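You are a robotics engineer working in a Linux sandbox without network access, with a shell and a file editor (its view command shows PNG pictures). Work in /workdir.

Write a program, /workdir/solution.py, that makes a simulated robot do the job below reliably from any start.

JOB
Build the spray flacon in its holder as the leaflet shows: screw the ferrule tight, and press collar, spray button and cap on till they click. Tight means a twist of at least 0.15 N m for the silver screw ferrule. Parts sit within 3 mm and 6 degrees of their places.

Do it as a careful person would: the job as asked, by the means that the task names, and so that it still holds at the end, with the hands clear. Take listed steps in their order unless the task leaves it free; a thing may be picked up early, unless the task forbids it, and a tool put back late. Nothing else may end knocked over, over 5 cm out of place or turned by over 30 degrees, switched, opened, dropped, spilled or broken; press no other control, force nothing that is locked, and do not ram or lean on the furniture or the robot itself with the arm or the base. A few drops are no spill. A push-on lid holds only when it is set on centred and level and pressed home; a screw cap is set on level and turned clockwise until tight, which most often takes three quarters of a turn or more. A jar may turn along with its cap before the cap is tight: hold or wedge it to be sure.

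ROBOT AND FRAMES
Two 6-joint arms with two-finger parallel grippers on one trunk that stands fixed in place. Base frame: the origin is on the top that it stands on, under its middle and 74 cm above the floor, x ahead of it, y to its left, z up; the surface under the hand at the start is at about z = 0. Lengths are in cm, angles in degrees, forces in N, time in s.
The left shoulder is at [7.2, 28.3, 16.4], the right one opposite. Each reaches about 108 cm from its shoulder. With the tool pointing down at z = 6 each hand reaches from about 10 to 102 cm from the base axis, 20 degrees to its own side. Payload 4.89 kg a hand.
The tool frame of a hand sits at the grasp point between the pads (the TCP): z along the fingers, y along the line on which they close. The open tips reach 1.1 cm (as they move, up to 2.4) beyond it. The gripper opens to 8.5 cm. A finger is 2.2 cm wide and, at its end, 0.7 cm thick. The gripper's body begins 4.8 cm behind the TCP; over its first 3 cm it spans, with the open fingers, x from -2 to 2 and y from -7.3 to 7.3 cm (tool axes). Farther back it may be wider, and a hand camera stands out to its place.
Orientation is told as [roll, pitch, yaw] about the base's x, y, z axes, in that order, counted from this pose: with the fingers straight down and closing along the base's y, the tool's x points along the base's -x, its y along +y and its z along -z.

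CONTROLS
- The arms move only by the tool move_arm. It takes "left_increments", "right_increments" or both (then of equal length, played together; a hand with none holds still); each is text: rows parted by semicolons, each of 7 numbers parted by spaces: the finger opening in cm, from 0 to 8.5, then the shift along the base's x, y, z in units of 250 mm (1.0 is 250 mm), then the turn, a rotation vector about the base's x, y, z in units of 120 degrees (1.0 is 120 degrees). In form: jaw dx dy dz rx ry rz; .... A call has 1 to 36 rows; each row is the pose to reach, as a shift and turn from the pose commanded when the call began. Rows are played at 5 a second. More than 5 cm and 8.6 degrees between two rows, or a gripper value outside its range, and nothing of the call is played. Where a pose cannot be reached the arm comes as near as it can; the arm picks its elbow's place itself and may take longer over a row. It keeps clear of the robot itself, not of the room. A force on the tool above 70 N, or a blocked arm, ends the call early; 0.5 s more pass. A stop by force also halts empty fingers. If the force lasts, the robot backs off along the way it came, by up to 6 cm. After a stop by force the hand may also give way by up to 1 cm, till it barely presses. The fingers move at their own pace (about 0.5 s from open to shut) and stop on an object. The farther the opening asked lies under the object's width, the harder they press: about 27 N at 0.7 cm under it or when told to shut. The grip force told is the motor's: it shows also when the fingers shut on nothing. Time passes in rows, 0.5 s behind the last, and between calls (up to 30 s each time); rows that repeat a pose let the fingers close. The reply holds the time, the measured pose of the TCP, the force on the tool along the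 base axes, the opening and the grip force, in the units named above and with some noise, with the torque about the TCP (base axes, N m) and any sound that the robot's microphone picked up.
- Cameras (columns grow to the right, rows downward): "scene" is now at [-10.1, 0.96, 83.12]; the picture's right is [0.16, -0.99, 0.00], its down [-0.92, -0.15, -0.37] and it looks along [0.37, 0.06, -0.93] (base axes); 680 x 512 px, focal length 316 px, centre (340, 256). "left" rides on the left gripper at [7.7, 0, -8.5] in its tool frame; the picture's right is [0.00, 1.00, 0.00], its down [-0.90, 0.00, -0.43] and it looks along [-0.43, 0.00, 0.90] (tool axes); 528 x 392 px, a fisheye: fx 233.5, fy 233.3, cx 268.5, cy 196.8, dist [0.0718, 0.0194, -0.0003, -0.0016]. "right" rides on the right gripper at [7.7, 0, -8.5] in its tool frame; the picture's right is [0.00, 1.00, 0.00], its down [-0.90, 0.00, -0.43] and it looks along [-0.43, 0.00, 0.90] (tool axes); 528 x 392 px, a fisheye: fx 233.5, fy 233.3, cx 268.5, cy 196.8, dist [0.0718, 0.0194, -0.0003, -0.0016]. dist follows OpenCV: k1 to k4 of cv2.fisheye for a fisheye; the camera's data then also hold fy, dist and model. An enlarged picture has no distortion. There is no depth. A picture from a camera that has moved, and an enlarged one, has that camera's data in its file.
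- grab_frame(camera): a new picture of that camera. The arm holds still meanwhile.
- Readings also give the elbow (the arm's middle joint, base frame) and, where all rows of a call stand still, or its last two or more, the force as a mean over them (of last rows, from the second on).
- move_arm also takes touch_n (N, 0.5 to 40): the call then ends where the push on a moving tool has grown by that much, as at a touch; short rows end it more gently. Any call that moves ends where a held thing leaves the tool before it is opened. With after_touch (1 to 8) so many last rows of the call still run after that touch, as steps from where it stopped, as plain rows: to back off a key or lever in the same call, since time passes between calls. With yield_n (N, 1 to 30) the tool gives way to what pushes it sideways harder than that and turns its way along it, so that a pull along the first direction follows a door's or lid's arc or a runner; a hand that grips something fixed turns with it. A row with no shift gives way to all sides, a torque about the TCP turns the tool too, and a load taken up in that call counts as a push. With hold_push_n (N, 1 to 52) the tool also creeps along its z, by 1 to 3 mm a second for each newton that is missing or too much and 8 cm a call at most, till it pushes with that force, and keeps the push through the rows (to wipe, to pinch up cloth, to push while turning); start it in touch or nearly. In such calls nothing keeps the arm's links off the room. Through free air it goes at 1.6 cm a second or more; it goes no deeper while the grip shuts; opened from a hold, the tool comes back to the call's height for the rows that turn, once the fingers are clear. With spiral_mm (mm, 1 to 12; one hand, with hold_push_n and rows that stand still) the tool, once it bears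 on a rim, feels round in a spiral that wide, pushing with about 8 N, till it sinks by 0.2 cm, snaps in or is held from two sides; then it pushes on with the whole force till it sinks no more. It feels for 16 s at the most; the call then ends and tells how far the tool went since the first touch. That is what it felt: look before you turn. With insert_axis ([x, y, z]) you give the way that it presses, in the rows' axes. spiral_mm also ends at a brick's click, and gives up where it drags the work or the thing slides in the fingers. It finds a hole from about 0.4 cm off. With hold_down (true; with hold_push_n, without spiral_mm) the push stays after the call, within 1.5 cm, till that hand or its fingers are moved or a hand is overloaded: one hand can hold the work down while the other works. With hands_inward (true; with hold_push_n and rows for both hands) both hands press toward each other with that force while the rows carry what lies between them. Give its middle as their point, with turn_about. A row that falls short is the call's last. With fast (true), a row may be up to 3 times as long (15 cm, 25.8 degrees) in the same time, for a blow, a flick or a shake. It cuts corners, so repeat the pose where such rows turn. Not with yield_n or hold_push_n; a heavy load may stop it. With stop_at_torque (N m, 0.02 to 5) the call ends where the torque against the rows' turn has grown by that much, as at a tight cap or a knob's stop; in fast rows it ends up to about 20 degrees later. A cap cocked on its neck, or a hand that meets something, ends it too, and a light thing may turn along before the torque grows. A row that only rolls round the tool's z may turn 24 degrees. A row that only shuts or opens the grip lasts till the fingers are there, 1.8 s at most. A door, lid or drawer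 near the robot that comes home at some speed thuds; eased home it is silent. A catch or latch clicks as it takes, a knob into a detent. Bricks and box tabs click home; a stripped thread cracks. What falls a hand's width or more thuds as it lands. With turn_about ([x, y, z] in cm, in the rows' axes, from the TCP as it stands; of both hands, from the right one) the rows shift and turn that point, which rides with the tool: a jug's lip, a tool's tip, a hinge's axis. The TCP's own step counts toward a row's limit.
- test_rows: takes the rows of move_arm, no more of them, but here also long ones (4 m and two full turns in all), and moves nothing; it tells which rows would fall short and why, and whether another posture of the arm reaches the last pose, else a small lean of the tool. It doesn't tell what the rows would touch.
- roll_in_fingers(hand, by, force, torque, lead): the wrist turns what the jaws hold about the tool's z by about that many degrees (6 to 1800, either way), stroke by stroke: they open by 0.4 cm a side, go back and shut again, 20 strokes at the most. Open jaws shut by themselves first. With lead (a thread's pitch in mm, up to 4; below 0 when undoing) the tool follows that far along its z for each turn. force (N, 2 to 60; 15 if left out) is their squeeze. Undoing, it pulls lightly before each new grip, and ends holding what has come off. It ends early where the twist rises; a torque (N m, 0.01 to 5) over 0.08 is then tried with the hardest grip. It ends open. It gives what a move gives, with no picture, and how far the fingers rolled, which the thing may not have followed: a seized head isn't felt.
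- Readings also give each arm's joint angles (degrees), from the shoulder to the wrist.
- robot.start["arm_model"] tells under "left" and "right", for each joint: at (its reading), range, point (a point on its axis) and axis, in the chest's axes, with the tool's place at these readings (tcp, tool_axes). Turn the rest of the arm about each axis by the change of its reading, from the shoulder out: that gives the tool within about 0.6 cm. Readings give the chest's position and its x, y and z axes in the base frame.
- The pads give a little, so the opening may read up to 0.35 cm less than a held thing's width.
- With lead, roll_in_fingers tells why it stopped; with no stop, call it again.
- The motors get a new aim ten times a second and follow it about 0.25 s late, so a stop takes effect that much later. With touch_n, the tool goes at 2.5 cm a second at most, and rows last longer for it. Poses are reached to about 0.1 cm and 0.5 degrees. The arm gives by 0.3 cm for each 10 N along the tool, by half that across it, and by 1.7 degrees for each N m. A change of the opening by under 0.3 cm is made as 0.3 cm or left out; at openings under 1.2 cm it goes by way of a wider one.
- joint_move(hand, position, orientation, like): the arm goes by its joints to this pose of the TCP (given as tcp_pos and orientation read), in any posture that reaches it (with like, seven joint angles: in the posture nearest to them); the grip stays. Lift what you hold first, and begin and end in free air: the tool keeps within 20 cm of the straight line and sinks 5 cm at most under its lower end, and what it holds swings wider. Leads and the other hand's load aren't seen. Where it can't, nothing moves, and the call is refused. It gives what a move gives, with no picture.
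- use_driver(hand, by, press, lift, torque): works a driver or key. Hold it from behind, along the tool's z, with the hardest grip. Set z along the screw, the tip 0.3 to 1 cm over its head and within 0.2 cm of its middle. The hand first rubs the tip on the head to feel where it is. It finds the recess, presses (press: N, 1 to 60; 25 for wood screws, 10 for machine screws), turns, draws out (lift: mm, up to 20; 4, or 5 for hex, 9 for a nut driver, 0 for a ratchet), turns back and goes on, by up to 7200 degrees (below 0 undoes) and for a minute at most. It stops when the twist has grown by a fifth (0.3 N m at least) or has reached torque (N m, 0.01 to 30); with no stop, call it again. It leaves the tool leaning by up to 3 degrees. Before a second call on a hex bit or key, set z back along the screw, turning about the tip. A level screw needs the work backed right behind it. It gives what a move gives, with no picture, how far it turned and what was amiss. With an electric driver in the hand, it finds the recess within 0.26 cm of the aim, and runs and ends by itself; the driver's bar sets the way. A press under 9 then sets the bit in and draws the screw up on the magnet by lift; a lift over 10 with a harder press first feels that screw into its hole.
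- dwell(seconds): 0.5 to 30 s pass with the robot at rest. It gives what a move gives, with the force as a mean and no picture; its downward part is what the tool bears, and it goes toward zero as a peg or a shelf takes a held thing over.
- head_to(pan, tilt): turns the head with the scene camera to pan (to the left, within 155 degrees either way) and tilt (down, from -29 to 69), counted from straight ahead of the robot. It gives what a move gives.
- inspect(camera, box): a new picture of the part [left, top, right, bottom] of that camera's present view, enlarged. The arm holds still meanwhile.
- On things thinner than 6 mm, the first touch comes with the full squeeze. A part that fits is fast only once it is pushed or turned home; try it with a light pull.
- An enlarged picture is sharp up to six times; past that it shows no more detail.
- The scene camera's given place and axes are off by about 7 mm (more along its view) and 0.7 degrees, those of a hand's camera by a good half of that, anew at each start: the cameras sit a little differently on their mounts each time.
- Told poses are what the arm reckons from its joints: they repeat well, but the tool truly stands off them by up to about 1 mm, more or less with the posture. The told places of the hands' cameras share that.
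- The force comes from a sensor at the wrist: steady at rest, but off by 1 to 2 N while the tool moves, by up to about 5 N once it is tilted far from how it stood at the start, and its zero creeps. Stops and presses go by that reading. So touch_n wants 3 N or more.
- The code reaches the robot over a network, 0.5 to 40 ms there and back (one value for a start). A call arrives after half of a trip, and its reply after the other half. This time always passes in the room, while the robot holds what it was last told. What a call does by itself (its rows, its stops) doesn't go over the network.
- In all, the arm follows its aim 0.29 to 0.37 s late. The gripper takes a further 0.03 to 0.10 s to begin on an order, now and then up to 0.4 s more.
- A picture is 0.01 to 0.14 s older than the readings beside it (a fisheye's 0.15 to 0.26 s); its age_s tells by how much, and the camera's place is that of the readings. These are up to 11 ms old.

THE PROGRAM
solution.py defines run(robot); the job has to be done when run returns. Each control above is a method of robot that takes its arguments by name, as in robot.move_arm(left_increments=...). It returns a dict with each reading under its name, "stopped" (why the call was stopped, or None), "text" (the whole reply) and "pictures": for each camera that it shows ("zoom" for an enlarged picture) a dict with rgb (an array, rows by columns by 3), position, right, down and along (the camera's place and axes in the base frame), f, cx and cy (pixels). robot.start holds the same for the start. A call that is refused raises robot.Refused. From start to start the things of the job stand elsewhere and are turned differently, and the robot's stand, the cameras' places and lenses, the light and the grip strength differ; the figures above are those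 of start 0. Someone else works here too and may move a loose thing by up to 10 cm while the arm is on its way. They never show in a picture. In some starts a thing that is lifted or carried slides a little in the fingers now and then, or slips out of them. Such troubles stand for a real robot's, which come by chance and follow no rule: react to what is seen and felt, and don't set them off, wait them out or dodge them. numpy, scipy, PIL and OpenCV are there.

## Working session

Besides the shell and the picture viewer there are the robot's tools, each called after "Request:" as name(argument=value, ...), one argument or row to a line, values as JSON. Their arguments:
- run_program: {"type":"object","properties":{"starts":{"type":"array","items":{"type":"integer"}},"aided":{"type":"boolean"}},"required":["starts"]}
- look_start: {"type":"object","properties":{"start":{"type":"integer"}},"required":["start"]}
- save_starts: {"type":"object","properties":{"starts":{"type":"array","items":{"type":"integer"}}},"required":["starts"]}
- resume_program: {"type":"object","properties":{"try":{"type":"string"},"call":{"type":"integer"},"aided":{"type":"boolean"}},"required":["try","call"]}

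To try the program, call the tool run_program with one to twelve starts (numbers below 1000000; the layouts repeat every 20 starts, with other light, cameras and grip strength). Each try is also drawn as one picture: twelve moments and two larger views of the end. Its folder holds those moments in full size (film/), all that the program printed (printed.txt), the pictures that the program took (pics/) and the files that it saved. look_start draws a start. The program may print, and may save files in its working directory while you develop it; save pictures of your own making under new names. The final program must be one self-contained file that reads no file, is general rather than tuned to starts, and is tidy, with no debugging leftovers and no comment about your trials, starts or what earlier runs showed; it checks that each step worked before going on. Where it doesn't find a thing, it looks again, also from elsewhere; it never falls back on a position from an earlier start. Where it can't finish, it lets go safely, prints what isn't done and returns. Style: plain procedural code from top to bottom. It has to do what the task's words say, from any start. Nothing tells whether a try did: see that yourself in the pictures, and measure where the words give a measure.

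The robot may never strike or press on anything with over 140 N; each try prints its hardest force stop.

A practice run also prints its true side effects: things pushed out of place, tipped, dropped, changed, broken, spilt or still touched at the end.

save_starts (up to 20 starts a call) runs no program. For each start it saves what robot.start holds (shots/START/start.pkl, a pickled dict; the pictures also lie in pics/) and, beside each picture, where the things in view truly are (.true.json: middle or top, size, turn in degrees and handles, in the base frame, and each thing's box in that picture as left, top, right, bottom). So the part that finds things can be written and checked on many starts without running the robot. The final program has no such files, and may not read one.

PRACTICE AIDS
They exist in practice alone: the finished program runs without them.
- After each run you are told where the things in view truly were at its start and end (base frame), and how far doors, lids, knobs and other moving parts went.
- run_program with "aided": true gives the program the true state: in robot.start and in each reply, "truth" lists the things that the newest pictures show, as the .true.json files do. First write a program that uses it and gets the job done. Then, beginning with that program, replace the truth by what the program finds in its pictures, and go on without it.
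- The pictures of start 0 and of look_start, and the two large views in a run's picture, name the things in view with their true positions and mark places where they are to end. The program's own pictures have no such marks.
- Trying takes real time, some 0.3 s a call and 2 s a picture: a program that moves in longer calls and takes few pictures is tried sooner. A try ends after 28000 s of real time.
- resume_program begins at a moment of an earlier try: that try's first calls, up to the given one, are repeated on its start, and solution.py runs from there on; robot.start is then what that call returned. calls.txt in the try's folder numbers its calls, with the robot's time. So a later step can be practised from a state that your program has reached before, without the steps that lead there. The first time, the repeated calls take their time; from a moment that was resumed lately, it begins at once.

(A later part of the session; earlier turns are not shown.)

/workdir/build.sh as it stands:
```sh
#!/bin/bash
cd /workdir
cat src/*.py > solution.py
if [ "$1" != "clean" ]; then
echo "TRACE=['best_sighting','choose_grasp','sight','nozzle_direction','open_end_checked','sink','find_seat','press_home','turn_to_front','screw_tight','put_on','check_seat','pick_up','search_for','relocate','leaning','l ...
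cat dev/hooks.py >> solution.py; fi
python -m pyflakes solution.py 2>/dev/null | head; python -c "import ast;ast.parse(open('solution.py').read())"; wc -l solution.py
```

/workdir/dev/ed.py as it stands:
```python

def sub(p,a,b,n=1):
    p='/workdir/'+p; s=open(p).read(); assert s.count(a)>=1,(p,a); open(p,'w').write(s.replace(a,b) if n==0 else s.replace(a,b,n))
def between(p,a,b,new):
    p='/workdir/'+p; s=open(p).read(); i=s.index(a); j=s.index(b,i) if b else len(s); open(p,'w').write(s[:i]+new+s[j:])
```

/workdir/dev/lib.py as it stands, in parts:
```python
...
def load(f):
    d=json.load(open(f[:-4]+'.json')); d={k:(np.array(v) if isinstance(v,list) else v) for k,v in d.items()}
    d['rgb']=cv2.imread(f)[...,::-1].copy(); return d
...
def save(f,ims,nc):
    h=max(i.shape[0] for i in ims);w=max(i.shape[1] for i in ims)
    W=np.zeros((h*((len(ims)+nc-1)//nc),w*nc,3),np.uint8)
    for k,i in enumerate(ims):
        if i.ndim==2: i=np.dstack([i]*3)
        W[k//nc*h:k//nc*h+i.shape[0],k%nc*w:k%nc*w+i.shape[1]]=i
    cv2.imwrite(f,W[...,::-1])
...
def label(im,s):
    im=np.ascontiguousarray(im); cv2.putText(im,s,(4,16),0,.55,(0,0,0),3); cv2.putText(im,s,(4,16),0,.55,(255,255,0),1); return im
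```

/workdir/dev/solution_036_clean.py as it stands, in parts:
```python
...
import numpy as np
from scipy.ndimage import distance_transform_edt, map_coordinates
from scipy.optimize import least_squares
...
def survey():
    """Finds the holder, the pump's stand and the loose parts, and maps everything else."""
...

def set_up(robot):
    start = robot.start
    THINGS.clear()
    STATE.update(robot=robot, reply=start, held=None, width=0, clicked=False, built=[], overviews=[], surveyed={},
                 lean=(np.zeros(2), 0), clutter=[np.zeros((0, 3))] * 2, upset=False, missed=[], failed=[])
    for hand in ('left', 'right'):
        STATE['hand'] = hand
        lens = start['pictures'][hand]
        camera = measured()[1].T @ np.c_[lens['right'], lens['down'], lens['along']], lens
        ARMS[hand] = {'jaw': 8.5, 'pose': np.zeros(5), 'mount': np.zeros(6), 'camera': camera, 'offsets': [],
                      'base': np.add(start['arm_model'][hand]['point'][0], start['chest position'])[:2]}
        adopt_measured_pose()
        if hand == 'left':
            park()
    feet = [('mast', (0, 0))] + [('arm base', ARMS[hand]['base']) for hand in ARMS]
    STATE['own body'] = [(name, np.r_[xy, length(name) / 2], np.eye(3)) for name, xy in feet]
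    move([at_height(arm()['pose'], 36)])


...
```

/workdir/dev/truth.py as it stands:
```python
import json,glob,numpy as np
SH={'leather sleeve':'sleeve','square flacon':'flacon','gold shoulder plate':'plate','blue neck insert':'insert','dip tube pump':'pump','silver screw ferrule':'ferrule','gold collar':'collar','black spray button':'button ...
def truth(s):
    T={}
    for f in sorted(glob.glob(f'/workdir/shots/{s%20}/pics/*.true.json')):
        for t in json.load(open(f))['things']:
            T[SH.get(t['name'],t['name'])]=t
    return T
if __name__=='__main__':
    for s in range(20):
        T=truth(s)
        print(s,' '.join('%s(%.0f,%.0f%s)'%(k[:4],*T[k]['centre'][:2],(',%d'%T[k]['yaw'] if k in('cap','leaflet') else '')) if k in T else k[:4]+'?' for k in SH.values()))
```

Request:
run_program(
  starts=[500,501,502,503,504,505,506,507,508,509,510,511],
)

```text
start 500: the program ran to its end; ended at 367 s after 207 calls; force stops 0; side effects: none; picture: runs/036_start500/film.png
truly, at the start (base frame, cm): leather sleeve middle [25.2, 13.1, 1.8], turned -178.0 degrees; square flacon middle [35.7, -6.0, 4.5], turned -8.0 degrees; gold shoulder plate middle [41.0, 0.1, 0.6], turned 173.0 degrees; blue neck insert middle [27.6, 18.5, 0.8], turned 151.0 degrees; dip tube pump middle [42.0, 20.5, 5.8], turned -90.0 degrees; silver screw ferrule middle [23.6, -8.2, 1.3], turned -94.0 degrees; gold collar middle [23.8, 0.2, 1.6], turned -23.0 degrees; walnut cap middle [37.0, -20.8, 1.9], turned 65.0 degrees; flacon leaflet middle [56.2, 7.8, 13.3], turned -90.0 degrees; red hose coupling middle [37.9, 48.5, 0.8], turned -90.0 degrees; red hose coupling middle [37.9, 58.5, 0.8], turned -90.0 degrees
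truly, at the end (base frame, cm): leather sleeve middle [33.0, 6.5, 2.6], turned -90.0 degrees; square flacon middle [33.0, 6.5, 5.7], turned -90.0 degrees; gold shoulder plate middle [33.0, 6.6, 8.1], turned 90.0 degrees; blue neck insert middle [33.0, 6.5, 10.0], turned 150.0 degrees; dip tube pump middle [33.0, 6.5, 7.7], turned -76.0 degrees; silver screw ferrule middle [33.0, 6.5, 10.4], turned 7.0 degrees; gold collar middle [33.0, 6.5, 10.3], turned -9.0 degrees; walnut cap middle [33.0, 6.5, 11.8], turned 31.0 degrees; flacon leaflet middle [56.2, 7.8, 13.3], turned -90.0 degrees
The flacon is built.

start 501: the program ran to its end; ended at 463 s after 246 calls; force stops 0; side effects: none; picture: runs/036_start501/film.png
truly, at the start (base frame, cm): leather sleeve middle [46.1, 37.5, 1.8], turned 71.0 degrees; square flacon middle [21.5, -1.4, 4.5], turned -118.0 degrees; gold shoulder plate middle [29.3, 29.9, 0.6], turned -38.0 degrees; blue neck insert middle [12.9, 29.8, 0.8], turned 120.0 degrees; dip tube pump middle [42.0, 20.5, 5.8], turned -90.0 degrees; silver screw ferrule middle [29.2, -19.9, 1.3], turned -104.0 degrees; gold collar middle [30.3, -4.9, 1.6], turned -10.0 degrees; black spray button middle [27.1, 21.9, 0.7], turned -46.0 degrees; walnut cap middle [35.7, -17.3, 1.9], turned 81.0 degrees; flacon leaflet middle [56.7, 6.8, 13.3], turned -95.0 degrees; red hose coupling middle [37.9, 48.5, 0.8], turned -90.0 degrees; red hose coupling middle [37.9, 58.5, 0.8], turned -90.0 degrees; blue hose coupling middle [37.9, 66.5, 0.8], turned -90.0 degrees
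truly, at the end (base frame, cm): leather sleeve middle [33.0, 6.5, 2.6], turned 90.0 degrees; square flacon middle [33.1, 6.5, 5.7], turned -90.0 degrees; gold shoulder plate middle [33.1, 6.5, 8.1], turned -90.0 degrees; blue neck insert middle [33.1, 6.4, 10.0], turned 104.0 degrees; dip tube pump middle [33.1, 6.4, 7.7], turned -91.0 degrees; silver screw ferrule middle [33.1, 6.5, 10.4], turned 23.0 degrees; gold collar middle [33.1, 6.5, 10.3], turned -10.0 degrees; black spray button middle [33.1, 6.4, 12.9], turned -90.0 degrees; walnut cap middle [33.1, 6.5, 11.8], turned 90.0 degrees; flacon leaflet middle [56.7, 6.8, 13.3], turned -95.0 degrees
The pump has slipped out of the fingers.
The flacon is built.

start 502: the program ran to its end; ended at 533 s after 286 calls; force stops 0; side effects: none; picture: runs/036_start502/film.png
truly, at the start (base frame, cm): leather sleeve middle [22.4, 23.4, 1.8], turned 126.0 degrees; square flacon middle [28.1, 10.6, 4.5], turned 49.0 degrees; gold shoulder plate middle [19.3, 7.3, 0.6], turned 154.0 degrees; blue neck insert middle [27.4, -19.0, 0.8], turned -167.0 degrees; dip tube pump middle [37.0, 10.5, 5.8], turned -90.0 degrees; silver screw ferrule middle [32.4, -19.0, 1.3], turned 159.0 degrees; gold collar middle [8.6, -1.1, 1.6], turned 166.0 degrees; black spray button middle [18.1, -29.3, 0.7], turned -22.0 degrees; walnut cap middle [28.8, -40.6, 1.9], turned 44.0 degrees; flacon leaflet middle [49.9, -14.2, 13.3], turned -85.0 degrees; red hose coupling middle [32.9, 38.5, 0.8], turned -90.0 degrees
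truly, at the end (base frame, cm): leather sleeve middle [28.0, -3.5, 2.6], turned 89.0 degrees; square flacon middle [28.0, -3.5, 5.7], turned 89.0 degrees; gold shoulder plate middle [28.0, -3.6, 8.1], turned 89.0 degrees; dip tube pump middle [28.0, -3.6, 7.7], turned -93.0 degrees; silver screw ferrule middle [28.0, -3.5, 10.4], turned 105.0 degrees; gold collar middle [28.0, -3.5, 10.3], turned 151.0 degrees; walnut cap middle [28.0, -3.5, 11.8], turned 29.0 degrees; flacon leaflet middle [49.9, -14.2, 13.3], turned -85.0 degrees
The flacon is built.

start 503: the program ran to its end; ended at 399 s after 223 calls; force stops 0; side effects: none; picture: runs/036_start503/film.png
truly, at the start (base frame, cm): leather sleeve middle [46.9, 22.2, 1.8], turned -5.0 degrees; square flacon middle [24.5, 23.1, 4.5], turned 104.0 degrees; gold shoulder plate middle [4.2, 9.9, 0.6], turned -57.0 degrees; blue neck insert middle [37.5, 12.8, 0.8], turned -28.0 degrees; dip tube pump middle [37.0, 20.5, 5.8], turned -90.0 degrees; silver screw ferrule middle [14.7, -6.1, 1.3], turned 178.0 degrees; gold collar middle [15.4, -13.1, 1.6], turned 135.0 degrees; black spray button middle [30.8, -24.4, 0.7], turned 131.0 degrees; walnut cap middle [16.5, 6.8, 1.9], turned -53.0 degrees; flacon leaflet middle [53.9, -6.6, 13.3], turned -88.0 degrees; red hose coupling middle [32.9, 48.5, 0.8], turned -90.0 degrees; red hose coupling middle [32.9, 58.5, 0.8], turned -90.0 degrees; blue hose coupling middle [32.9, 66.5, 0.8], turned -90.0 degrees
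truly, at the end (base frame, cm): leather sleeve middle [28.0, 6.5, 2.6], turned -91.0 degrees; square flacon middle [28.1, 6.5, 5.7], turned 90.0 degrees; gold shoulder plate middle [28.1, 6.5, 8.1], turned -91.0 degrees; blue neck insert middle [28.1, 6.4, 10.0], turned -29.0 degrees; dip tube pump middle [28.1, 6.4, 7.7], turned -95.0 degrees; silver screw ferrule middle [28.1, 6.5, 10.4], turned 64.0 degrees; gold collar middle [28.1, 6.5, 10.3], turned 135.0 degrees; walnut cap middle [28.1, 6.5, 11.8], turned -30.0 degrees; flacon leaflet middle [53.9, -6.6, 13.3], turned -88.0 degrees
The flacon is built.

start 504: the program ran to its end; ended at 458 s after 266 calls; force stops 0; side effects: none; picture: runs/036_start504/film.png
truly, at the start (base frame, cm): leather sleeve middle [20.0, 8.9, 1.8], turned -102.0 degrees; square flacon middle [22.9, -12.3, 4.5], turned 140.0 degrees; gold shoulder plate middle [39.5, -9.0, 0.6], turned -41.0 degrees; blue neck insert middle [28.8, -24.1, 0.8], turned -94.0 degrees; dip tube pump middle [37.0, 10.5, 5.8], turned -90.0 degrees; silver screw ferrule middle [12.0, -25.2, 1.3], turned -57.0 degrees; gold collar middle [14.7, -1.5, 1.6], turned -168.0 degrees; black spray button middle [31.6, 7.8, 0.7], turned 41.0 degrees; walnut cap middle [35.9, -22.7, 1.9], turned -80.0 degrees; flacon leaflet middle [54.8, -13.6, 13.3], turned -92.0 degrees; red hose coupling middle [32.9, 38.5, 0.8], turned -90.0 degrees
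truly, at the end (base frame, cm): leather sleeve middle [28.0, -3.5, 2.6], turned -90.0 degrees; square flacon middle [28.0, -3.5, 5.7], turned 89.0 degrees; gold shoulder plate middle [28.0, -3.5, 8.1], turned -91.0 degrees; blue neck insert middle [28.0, -3.5, 10.0], turned -96.0 degrees; dip tube pump middle [28.0, -3.5, 7.7], turned -92.0 degrees; gold collar middle [28.0, -3.5, 10.3], turned -165.0 degrees; black spray button middle [28.0, -3.5, 12.9], turned -91.0 degrees; walnut cap middle [28.0, -3.5, 11.8], turned -90.0 degrees; flacon leaflet middle [54.8, -13.6, 13.3], turned -92.0 degrees
The flacon is built.

start 505: the program ran to its end; ended at 481 s after 269 calls; force stops 0; side effects: none; picture: runs/036_start505/film.png
truly, at the start (base frame, cm): leather sleeve middle [10.2, 21.6, 1.8], turned -53.0 degrees; square flacon middle [30.3, -2.0, 4.5], turned 8.0 degrees; gold shoulder plate middle [21.1, -13.5, 0.6], turned -58.0 degrees; blue neck insert middle [16.4, -6.0, 0.8], turned -114.0 degrees; dip tube pump middle [32.0, 15.5, 5.8], turned -90.0 degrees; silver screw ferrule middle [30.8, 11.5, 1.3], turned -168.0 degrees; gold collar middle [9.8, -18.1, 1.6], turned 7.0 degrees; black spray button middle [11.8, 9.6, 0.7], turned 43.0 degrees; walnut cap middle [16.6, -31.4, 1.9], turned 54.0 degrees; flacon leaflet middle [49.4, -4.6, 13.3], turned -93.0 degrees
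truly, at the end (base frame, cm): leather sleeve middle [23.0, 1.5, 2.6], turned 89.0 degrees; square flacon middle [23.0, 1.4, 5.7], turned 89.0 degrees; gold shoulder plate middle [23.0, 1.4, 8.1], turned -91.0 degrees; blue neck insert middle [23.0, 1.4, 10.0], turned -117.0 degrees; dip tube pump middle [23.0, 1.4, 7.7], turned -91.0 degrees; silver screw ferrule middle [23.0, 1.4, 10.4], turned -35.0 degrees; gold collar middle [23.0, 1.4, 10.3], turned -82.0 degrees; black spray button middle [23.0, 1.4, 12.9], turned -92.0 degrees; walnut cap middle [23.0, 1.4, 11.8], turned 31.0 degrees; flacon leaflet middle [49.4, -4.6, 13.3], turned -93.0 degrees
The flacon is built.

start 506: the program ran to its end; ended at 422 s after 223 calls; force stops 0; side effects: none; picture: runs/036_start506/film.png
truly, at the start (base frame, cm): leather sleeve middle [40.0, 13.8, 1.8], turned -149.0 degrees; square flacon middle [20.6, 3.8, 4.5], turned 81.0 degrees; gold shoulder plate middle [36.4, 27.1, 0.6], turned -75.0 degrees; blue neck insert middle [24.6, 17.9, 0.8], turned 117.0 degrees; dip tube pump middle [47.0, 10.5, 5.8], turned -90.0 degrees; silver screw ferrule middle [29.8, -1.7, 1.3], turned 49.0 degrees; gold collar middle [22.8, -22.6, 1.6], turned 90.0 degrees; black spray button middle [14.8, -4.8, 0.7], turned 158.0 degrees; walnut cap middle [21.2, -3.9, 1.9], turned 126.0 degrees; flacon leaflet middle [60.3, 2.3, 13.3], turned -89.0 degrees; red hose coupling middle [42.9, 38.5, 0.8], turned -90.0 degrees; red hose coupling middle [42.9, 48.5, 0.8], turned -90.0 degrees; blue hose coupling middle [42.9, 56.5, 0.8], turned -90.0 degrees
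truly, at the end (base frame, cm): leather sleeve middle [38.0, -3.5, 2.6], turned -90.0 degrees; square flacon middle [38.1, -3.5, 5.7], turned 90.0 degrees; gold shoulder plate middle [38.1, -3.5, 8.1], turned -90.0 degrees; blue neck insert middle [38.1, -3.5, 10.0], turned 100.0 degrees; dip tube pump middle [38.1, -3.5, 7.7], turned -91.0 degrees; silver screw ferrule middle [38.1, -3.5, 10.4], turned -108.0 degrees; gold collar middle [38.1, -3.5, 10.3], turned 31.0 degrees; black spray button middle [38.1, -3.5, 12.9], turned -91.0 degrees; walnut cap middle [38.1, -3.5, 11.8], turned 90.0 degrees; flacon leaflet middle [60.3, 2.3, 13.3], turned -89.0 degrees
The flacon is built.

start 507: the program ran to its end; ended at 369 s after 211 calls; force stops 0; side effects: none; picture: runs/036_start507/film.png
truly, at the start (base frame, cm): leather sleeve middle [47.3, 31.5, 1.8], turned 123.0 degrees; square flacon middle [36.4, 25.5, 4.5], turned 140.0 degrees; gold shoulder plate middle [29.7, -8.7, 0.6], turned 153.0 degrees; blue neck insert middle [22.3, 5.5, 0.8], turned 53.0 degrees; dip tube pump middle [47.0, 15.5, 5.8], turned -90.0 degrees; silver screw ferrule middle [42.7, -11.0, 1.3], turned -108.0 degrees; gold collar middle [17.5, -1.9, 1.6], turned 53.0 degrees; black spray button middle [48.3, -18.7, 0.7], turned -86.0 degrees; walnut cap middle [27.8, 6.6, 1.9], turned -92.0 degrees; flacon leaflet middle [62.3, -1.8, 13.3], turned -88.0 degrees; red hose coupling middle [42.9, 43.5, 0.8], turned -90.0 degrees; red hose coupling middle [42.9, 53.5, 0.8], turned -90.0 degrees; blue hose coupling middle [42.9, 61.5, 0.8], turned -90.0 degrees
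truly, at the end (base frame, cm): leather sleeve middle [38.0, 1.5, 2.6], turned 89.0 degrees; square flacon middle [38.0, 1.5, 5.7], turned 88.0 degrees; gold shoulder plate middle [38.0, 1.5, 8.1], turned 88.0 degrees; blue neck insert middle [38.0, 1.5, 10.0], turned 52.0 degrees; dip tube pump middle [38.0, 1.5, 7.7], turned -91.0 degrees; silver screw ferrule middle [38.0, 1.5, 10.4], turned 26.0 degrees; gold collar middle [38.0, 1.5, 10.3], turned 45.0 degrees; black spray button middle [38.0, 1.5, 12.9], turned -89.0 degrees; walnut cap middle [38.0, 1.5, 11.8], turned -30.0 degrees; flacon leaflet middle [62.3, -1.8, 13.3], turned -88.0 degrees
The flacon is built.

start 508: the program ran to its end; ended at 422 s after 239 calls; force stops 0; side effects: none; picture: runs/036_start508/film.png
truly, at the start (base frame, cm): leather sleeve middle [11.4, 26.1, 1.8], turned -83.0 degrees; square flacon middle [38.0, 30.5, 4.5], turned 120.0 degrees; gold shoulder plate middle [34.5, 40.7, 0.6], turned -53.0 degrees; blue neck insert middle [21.7, 18.7, 0.8], turned -126.0 degrees; dip tube pump middle [47.0, 25.5, 5.8], turned -90.0 degrees; silver screw ferrule middle [30.3, -5.5, 1.3], turned -169.0 degrees; gold collar middle [56.2, -7.1, 1.6], turned -169.0 degrees; black spray button middle [49.1, 6.0, 0.7], turned -156.0 degrees; walnut cap middle [28.2, 17.0, 1.9], turned -146.0 degrees; red hose coupling middle [42.9, 53.5, 0.8], turned -90.0 degrees; red hose coupling middle [42.9, 63.5, 0.8], turned -90.0 degrees; blue hose coupling middle [42.9, 71.5, 0.8], turned -90.0 degrees; flacon leaflet middle [64.2, 22.0, 13.3], turned -90.0 degrees
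truly, at the end (base frame, cm): leather sleeve middle [38.0, 11.5, 2.6], turned -91.0 degrees; square flacon middle [38.0, 11.5, 5.7], turned 88.0 degrees; gold shoulder plate middle [38.1, 11.5, 8.1], turned -92.0 degrees; blue neck insert middle [38.0, 11.5, 10.0], turned -141.0 degrees; dip tube pump middle [38.0, 11.5, 7.7], turned -105.0 degrees; silver screw ferrule middle [38.0, 11.5, 10.4], turned -41.0 degrees; gold collar middle [38.0, 11.5, 10.3], turned -168.0 degrees; black spray button middle [38.0, 11.5, 12.9], turned -89.0 degrees; walnut cap middle [38.0, 11.5, 11.8], turned -150.0 degrees; flacon leaflet middle [64.2, 22.0, 13.3], turned -90.0 degrees
The flacon is built.

start 509: the program ran to its end; ended at 431 s after 220 calls; force stops 0; side effects: none; picture: runs/036_start509/film.png
truly, at the start (base frame, cm): leather sleeve middle [33.1, -7.9, 1.8], turned 91.0 degrees; square flacon middle [42.9, 20.7, 4.5], turned -48.0 degrees; gold shoulder plate middle [10.6, -0.9, 0.6], turned 142.0 degrees; blue neck insert middle [20.8, 3.8, 0.8], turned -80.0 degrees; dip tube pump middle [32.0, 5.5, 5.8], turned -90.0 degrees; silver screw ferrule middle [6.1, -9.0, 1.3], turned -61.0 degrees; gold collar middle [4.4, -21.1, 1.6], turned 46.0 degrees; black spray button middle [33.2, -17.9, 0.7], turned -165.0 degrees; walnut cap middle [17.9, -23.0, 1.9], turned -72.0 degrees; flacon leaflet middle [48.7, -7.9, 13.3], turned -92.0 degrees
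truly, at the end (base frame, cm): leather sleeve middle [23.0, -8.5, 2.6], turned 89.0 degrees; square flacon middle [23.1, -8.5, 5.7], turned -91.0 degrees; gold shoulder plate middle [23.0, -8.6, 8.1], turned -91.0 degrees; blue neck insert middle [23.1, -8.5, 10.0], turned -83.0 degrees; dip tube pump middle [23.1, -8.5, 7.7], turned -94.0 degrees; gold collar middle [23.1, -8.5, 10.3], turned 31.0 degrees; black spray button middle [23.1, -8.5, 12.9], turned -92.0 degrees; walnut cap middle [23.1, -8.5, 11.8], turned -90.0 degrees; flacon leaflet middle [48.7, -7.9, 13.3], turned -92.0 degrees
The flacon is built.

start 510: the program ran to its end; ended at 375 s after 215 calls; force stops 0; side effects: none; picture: runs/036_start510/film.png
truly, at the start (base frame, cm): leather sleeve middle [40.8, 13.0, 1.8], turned 6.0 degrees; square flacon middle [24.5, -6.9, 4.5], turned 172.0 degrees; gold shoulder plate middle [29.3, 11.5, 0.6], turned -122.0 degrees; blue neck insert middle [49.2, 28.1, 0.8], turned 174.0 degrees; dip tube pump middle [47.0, 15.5, 5.8], turned -90.0 degrees; silver screw ferrule middle [48.8, -2.7, 1.3], turned 152.0 degrees; gold collar middle [18.1, -14.8, 1.6], turned 47.0 degrees; black spray button middle [29.3, -23.4, 0.7], turned -122.0 degrees; walnut cap middle [20.1, 2.7, 1.9], turned -89.0 degrees; flacon leaflet middle [63.9, -4.4, 13.3], turned -85.0 degrees; red hose coupling middle [42.9, 43.5, 0.8], turned -90.0 degrees; red hose coupling middle [42.9, 53.5, 0.8], turned -90.0 degrees; blue hose coupling middle [42.9, 61.5, 0.8], turned -90.0 degrees
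truly, at the end (base frame, cm): leather sleeve middle [38.0, 1.4, 2.6], turned 90.0 degrees; square flacon middle [38.0, 1.4, 5.7], turned 90.0 degrees; gold shoulder plate middle [38.0, 1.3, 8.1], turned -90.0 degrees; blue neck insert middle [37.9, 1.4, 10.0], turned 177.0 degrees; dip tube pump middle [37.9, 1.5, 7.7], turned -91.0 degrees; silver screw ferrule middle [38.0, 1.4, 10.4], turned -105.0 degrees; gold collar middle [38.0, 1.4, 10.3], turned 47.0 degrees; walnut cap middle [38.0, 1.4, 11.8], turned -90.0 degrees; flacon leaflet middle [63.9, -4.4, 13.3], turned -85.0 degrees
The flacon is built.

start 511: the simulator could not run this start; take another
```

```bash
cd /workdir && python - <<'E'
import dis,builtins,types,importlib.util
spec=importlib.util.spec_from_file_location('s','/workdir/solution.py'); m=importlib.util.module_from_spec(spec); spec.loader.exec_module(m)
code=compile(open('/workdir/solution.py').read(),'s','exec')
def walk(c):
    yield c
    for k in c.co_consts:
        if isinstance(k,types.CodeType): yield from walk(k)
bad=set(); used=set()
for c in walk(code):
    for i in dis.get_instructions(c):
        if i.opname in('LOAD_GLOBAL','LOAD_NAME'):
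            used.add(i.argval)
            if not hasattr(m,i.argval) and not hasattr(builtins,i.argval): bad.add((c.co_name,i.argval))
print('undefined',bad); print('unused globals',[n for n in vars(m) if n not in used and not n.startswith('__')])
# unused locals
for c in walk(code):
    st={i.argval for i in dis.get_instructions(c) if i.opname=='STORE_FAST'}
    ld=set()
    for i in dis.get_instructions(c):
        if 'LOAD' in i.opname: ld|=set(i.argval) if isinstance(i.argval,tuple) and 'FAST' in i.opname else {i.argval} if isinstance(i.argval,str) else set()
    u={x for x in st-ld if x!='_'}
    if u: print(c.co_name,u)
E
rm -rf __pycache__; ls runs/036_start502 runs/036_start502/film; cat runs/036_start502/printed.txt | tail -5; ls runs | tail -3
```

```text
undefined set()
unused globals ['map_coordinates', 'run']
runs/036_start502:
calls.txt
film
film.png
pics
printed.txt
solution.py

runs/036_start502/film:
00_0s.png
01_30s.png
02_61s.png
03_90s.png
04_123s.png
05_146s.png
06_188s.png
07_222s.png
08_296s.png
09_370s.png
10_439s.png
11_533s.png
The flacon is built.
036_start508
036_start509
036_start510
```

View /workdir/runs/036_start502/film.png

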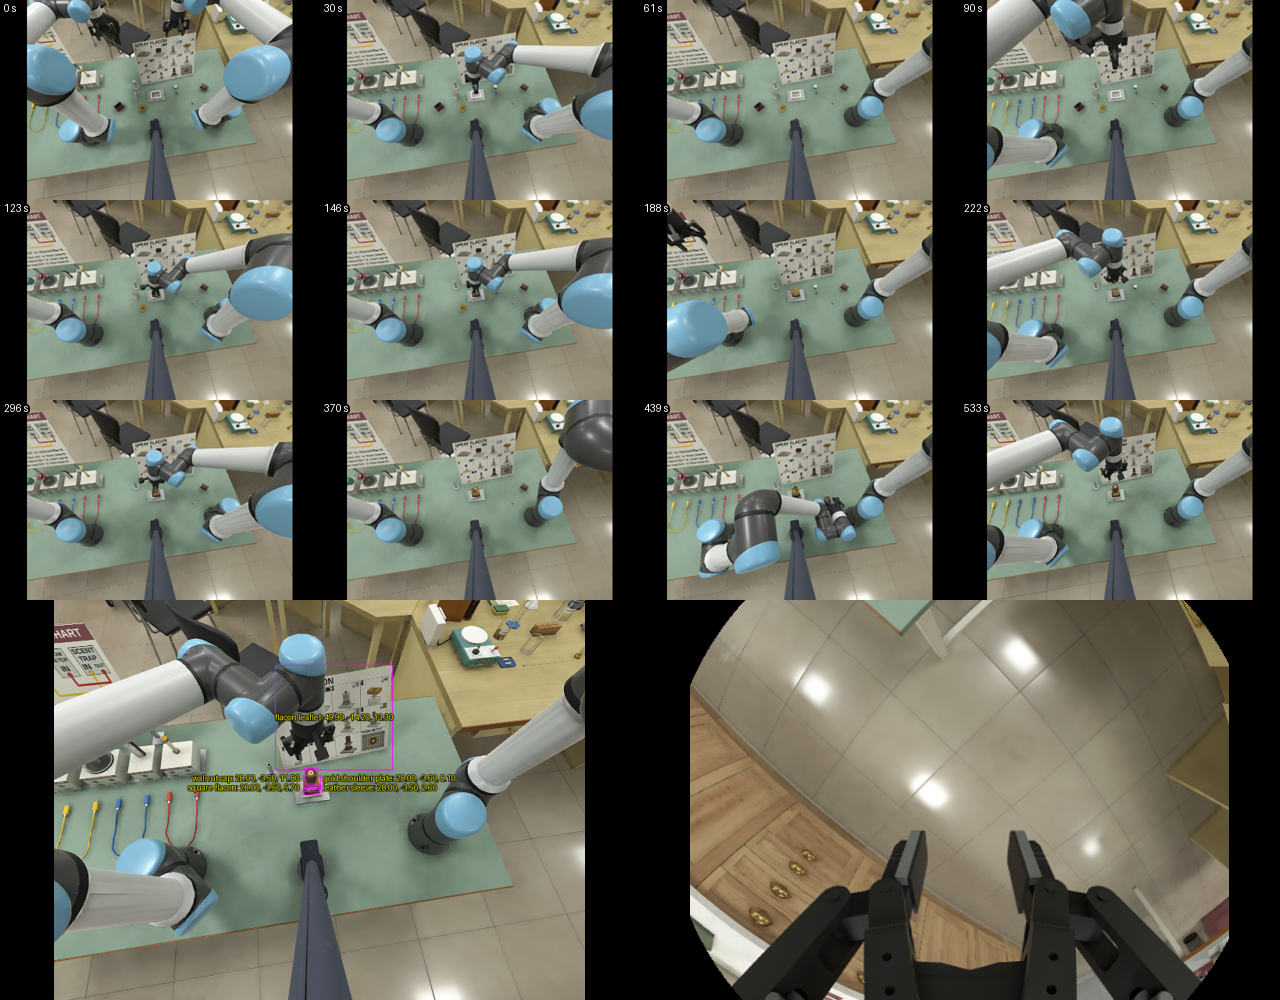

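```bash
cd /workdir && head -c 1500 runs/036_start500/calls.txt; echo; grep -n -i "torque" runs/036_start500/calls.txt | cut -c1-60,200-600 | head; ls dev; ls runs/036_start500/pics | tail -14
```

```text
1 1.3 s move_arm
2 6.9 s move_arm
3 8.2 s move_arm
4 8.2 s test_rows
5 10.1 s move_arm
6 10.1 s inspect
7 10.2 s test_rows
8 12.1 s move_arm
9 12.1 s inspect
10 12.1 s test_rows
11 14.8 s move_arm
12 14.8 s inspect
13 14.8 s test_rows
14 16.7 s move_arm
15 16.8 s inspect
16 23.6 s move_arm
17 23.6 s inspect
18 25.3 s move_arm
19 25.3 s inspect
20 28.8 s move_arm
21 28.9 s inspect
22 34.6 s move_arm
23 34.6 s inspect
24 50.6 s move_arm
25 57.4 s move_arm
26 62.1 s move_arm
27 66.3 s move_arm
28 66.4 s inspect
29 68.1 s move_arm
30 68.1 s inspect
31 71.6 s move_arm
32 71.7 s inspect
33 77.4 s move_arm
34 77.4 s inspect
35 82.6 s test_rows
36 86.5 s move_arm
37 86.5 s inspect
38 88.4 s move_arm
39 90.5 s move_arm
40 90.5 s inspect
41 92.7 s move_arm
42 93.5 s move_arm
43 97.4 s move_arm
44 97.4 s inspect
45 99.0 s move_arm
46 102.2 s move_arm
47 103.5 s move_arm
48 104.7 s move_arm
49 104.7 s inspect
50 105.1 s test_rows
51 108.8 s move_arm
52 108.8 s inspect
53 110.6 s move_arm
54 113.9 s move_arm
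55 113.9 s inspect
56 115.4 s move_arm
57 116.3 s move_arm
58 119.9 s move_arm
59 119.9 s inspect
60 121.5 s move_arm
61 125.7 s move_arm
62 126.9 s move_arm
63 128.4 s move_arm
64 128.4 s inspect
65 128.9 s test_rows
66 132.6 s move_arm
67 132.6 s inspect
68 134.5 s move_arm
69 136.3 s move_arm
70 136.4 s inspect
71 138.5 s move_arm
72 139.4 s move_arm
73 143.4 s move_arm
74 143.4 s inspect
75 145.1 s move_arm
76 149.0 s move_arm
77 150.3 s move_arm
78 151.6 s move_arm
79 151.6 s ins
after.sh
askew.py
base.py
c1.py
c2.py
cal0.npy
cal0left.npy
cal0right.npy
dims.py
drop.py
drop2.py
drop3.py
e1.py
e2.py
e3.py
e4.py
e5.py
e6.py
e7.py
ed.py
fit.py
fits.pkl
g1.py
hooks.py
lay.py
lib.py
mech.py
ortho.py
show.py
solution_030_clean.py
solution_036_clean.py
src_019
src_021
src_023
src_026
src_030
src_036
st.py
t1.py
t10.py
t11.py
t12.py
t13.py
t14.py
t15.py
t16.py
t17.py
t18.py
t19.py
t2.py
t20.py
t21.py
t22.py
t23.py
t24.py
t25.py
t26.py
t27.py
t28.py
t29.py
t3.py
t30.py
t31.py
t32.py
t33.py
t34.py
t35.py
t36.py
t37.py
t38.py
t39.py
t4.py
t40.py
t41.py
t42.py
t43.py
t44.py
t45.py
t46.py
t5.py
t50.py
t51.py
t52.py
t53.py
t54.py
t6.py
t60.py
t7.py
t8.py
t9.py
tr.sh
truth.py
x1.py
216_zoom.json
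216_zoom.png
226_zoom.json
226_zoom.png
227_zoom.json
227_zoom.png
230_zoom.json
230_zoom.png
234_zoom.json
234_zoom.png
238_zoom.json
238_zoom.png
242_zoom.json
242_zoom.png
```

```bash
cd /workdir && cat > dev/t61.py <<'E'
exec(open('/workdir/dev/lib.py').read())
ims=[]
for d in sorted(glob.glob('/workdir/runs/%s_*'%sys.argv[1])):
    F=sorted(glob.glob(d+'/pics/*_zoom.png'))
    if not F: continue
    P=[json.load(open(f[:-4]+'.json')) for f in F]
    def aim(p,z):
        a=np.array(p['along']); e=np.array(p['position']); return e+a*(z-e[2])/a[2]
    last=P[-1]; H=aim(last,13.4)
    c=[i for i,p in enumerate(P[:-1]) if abs(p['f']/last['f']-1)<.08 and np.linalg.norm(aim(p,12.5)[:2]-H[:2])<2 and 2.5<last['position'][2]-p['position'][2]+3<8]
    i=c[-1]
    im=cv2.imread(F[i])[...,::-1]; h=im.shape[0]
    im=cv2.resize(im[h//4:3*h//4,h//4:3*h//4],(320,320),interpolation=cv2.INTER_CUBIC)
    a=np.array(P[i]['along'])
    ims.append(label(im,'%s seen from %d'%(d[-3:],np.degrees(np.arctan2(-a[1],-a[0])))))
save('/workdir/pics/show.png',ims,4)
E
python dev/t61.py 036
```

```text
(no output)
```

View /workdir/pics/show.png

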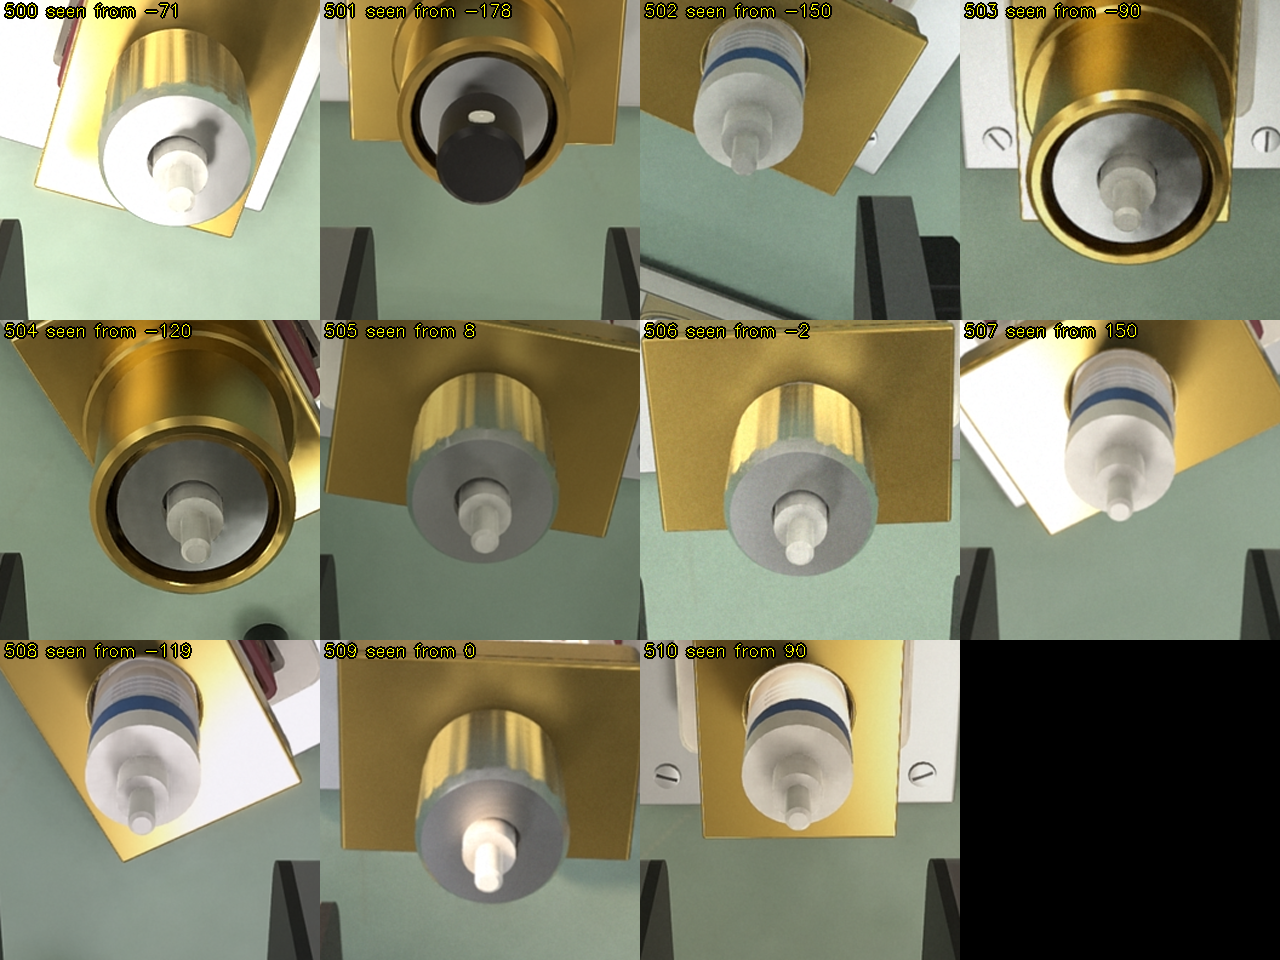

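```bash
cd /workdir && python - <<'E'
exec(open('dev/ed.py').read())
between('dev/t61.py',"    c=[i for","    i=c[-1]","    c=[i for i,p in enumerate(P[:-1]) if abs(p['f']/last['f']-1)<.25 and np.linalg.norm(aim(p,12.5)[:2]-H[:2])<2 and .5<last['position'][2]-p['position'][2]<1.3]\n")
E
python dev/t61.py 036
```

```text
Traceback (most recent call last):
  File "/workdir/dev/t61.py", line 11, in <module>
    i=c[-1]
      ~^^^^
IndexError: list index out of range
```

View /workdir/pics/show.png

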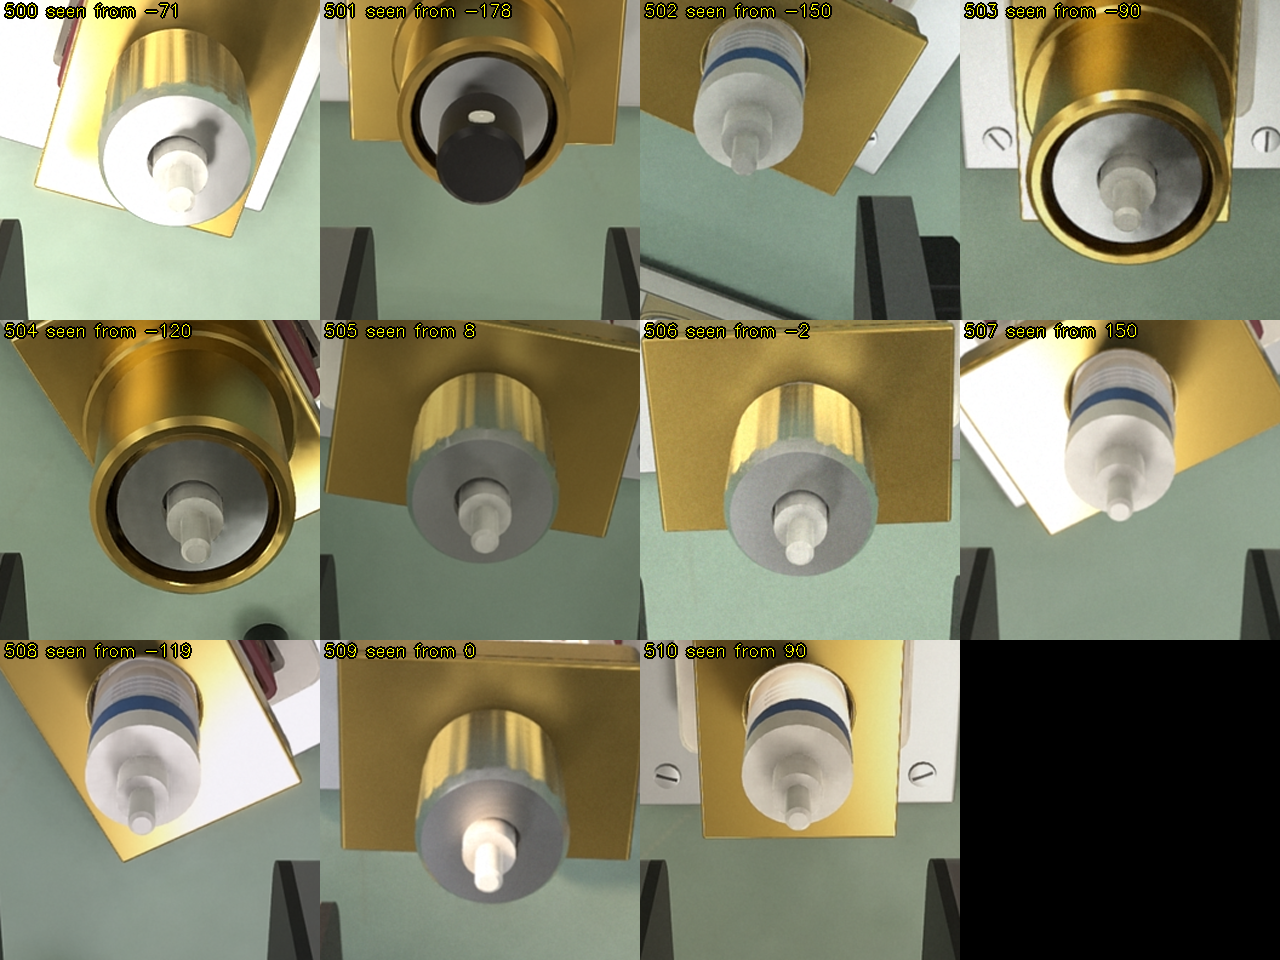

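```bash
cd /workdir && python - <<'E'
import glob,json,numpy as np
for d in ('036_start500','036_start503'):
  for f in sorted(glob.glob(f'runs/{d}/pics/*_zoom.json'))[-16:]:
    p=json.load(open(f)); a=np.array(p['along']); e=np.array(p['position'])
    print(f[-13:-10],round(p['f']),e.round(1),(e+a*(12.5-e[2])/a[2]).round(1))
  print()
E
```

```text
186 831 [36.9 -0.3 24.7] [33.9  4.8 12.5]
189 492 [17.4 -1.4 15.2] [17.1 -0.1 12.5]
190 1368 [17.4 -1.4 15.2] [17.1 -0.1 12.5]
194 1340 [13.6 -1.4 11.3] [13.4 -2.  12.5]
199 1340 [25.4  7.4 25.6] [31.6  6.7 12.5]
202 1338 [25.4  7.2 23.5] [30.6  6.7 12.5]
205 838 [25.4  7.2 28. ] [32.8  6.5 12.5]
208 492 [ 33.5 -28.3  17.8] [ 34.6 -26.   12.5]
210 801 [ 31.9 -32.   17.8] [ 32.9 -29.7  12.5]
216 710 [ 31.9 -31.8   6.3] [ 28.2 -39.9  12.5]
226 495 [ 12.1 -24.8  19.2] [ 13.7 -22.   12.5]
227 1374 [ 12.1 -24.8  19.2] [ 13.7 -22.   12.5]
230 725 [ 12.1 -24.6  13.2] [ 12.3 -24.3  12.5]
234 725 [26.4  2.5 28.3] [32.8  6.5 12.5]
238 725 [26.6  2.4 22.6] [30.7  4.9 12.5]
242 831 [26.5  2.4 27.4] [32.5  6.2 12.5]

194 1368 [ 24.1 -20.5  15.2] [ 25.2 -21.2  12.5]
198 1368 [ 24.1 -28.2  15.2] [ 25.2 -27.6  12.5]
202 1368 [ 30.7 -16.6  15.2] [ 30.7 -18.   12.5]
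206 1338 [ 36.2 -18.9  11.2] [ 36.7 -18.5  12.5]
210 1338 [20.4  5.9 25.7] [26.6  6.4 12.5]
214 1340 [20.4  6.  23.6] [25.6  6.3 12.5]
218 836 [20.4  6.1 27.9] [27.7  6.5 12.5]
221 492 [12.  12.1 17.8] [13.5 10.2 12.5]
223 810 [ 9.6 15.3 17.8] [11.1 13.3 12.5]
232 723 [13.3 10.8 13.4] [13.7 10.4 12.5]
242 495 [19.9 11.5 19.1] [18.3 14.2 12.5]
243 1374 [19.9 11.5 19.1] [18.3 14.2 12.5]
246 726 [19.8 11.5 13.3] [19.6 11.8 12.5]
250 725 [34.6  2.7 28.3] [28.   6.4 12.5]
254 725 [34.6  2.7 22.6] [30.4  5.1 12.5]
258 831 [34.6  2.6 27.4] [28.4  6.2 12.5]
```

```bash
cd /workdir && python - <<'E'
exec(open('dev/ed.py').read())
sub('dev/t61.py',".5<last['position'][2]-p['position'][2]<1.3","-.9<last['position'][2]-p['position'][2]<-.2")
sub('dev/t61.py',"<.25 and","<.08 and")
E
python dev/t61.py 036
```

```text
(no output)
```

View /workdir/pics/show.png

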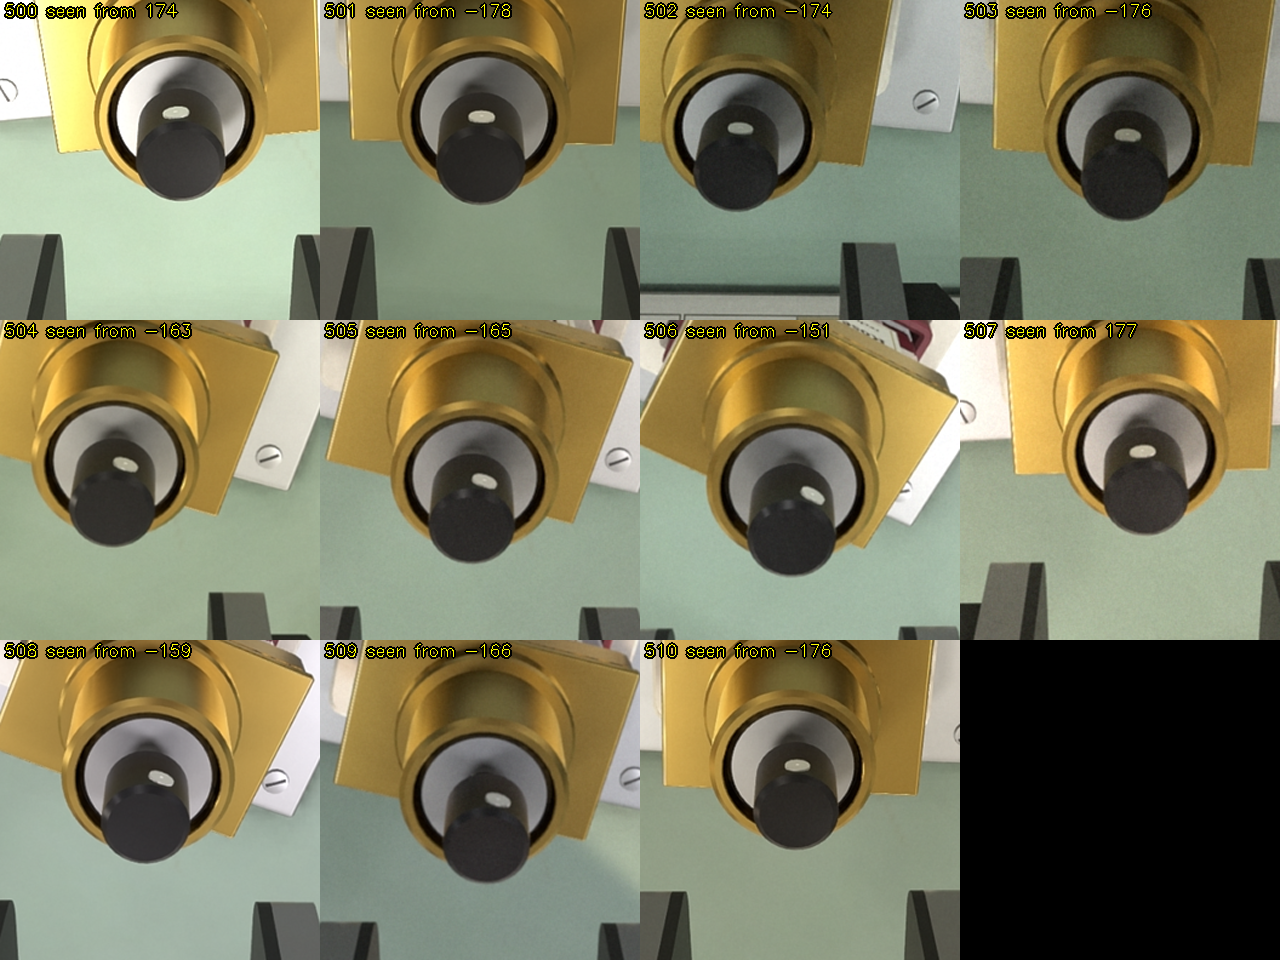

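```bash
cd /workdir && python - <<'E'
exec(open('dev/ed.py').read())
sub('src/a_head.py',"import distance_transform_edt, map_coordinates","import distance_transform_edt")
sub('src/h_build.py',"    set_up(robot)\n    try:\n        survey()","    try:\n        set_up(robot)\n        survey()")
E
./build.sh clean; diff solution.py dev/solution_036_clean.py; cp solution.py dev/solution_037_clean.py; md5sum solution.py
```

```text
1686 solution.py
4c4
< from scipy.ndimage import distance_transform_edt
---
> from scipy.ndimage import distance_transform_edt, map_coordinates
1674a1675
>     set_up(robot)
1676d1676
<         set_up(robot)
9a62327826f14a45248b1c65eced7f70  solution.py
```

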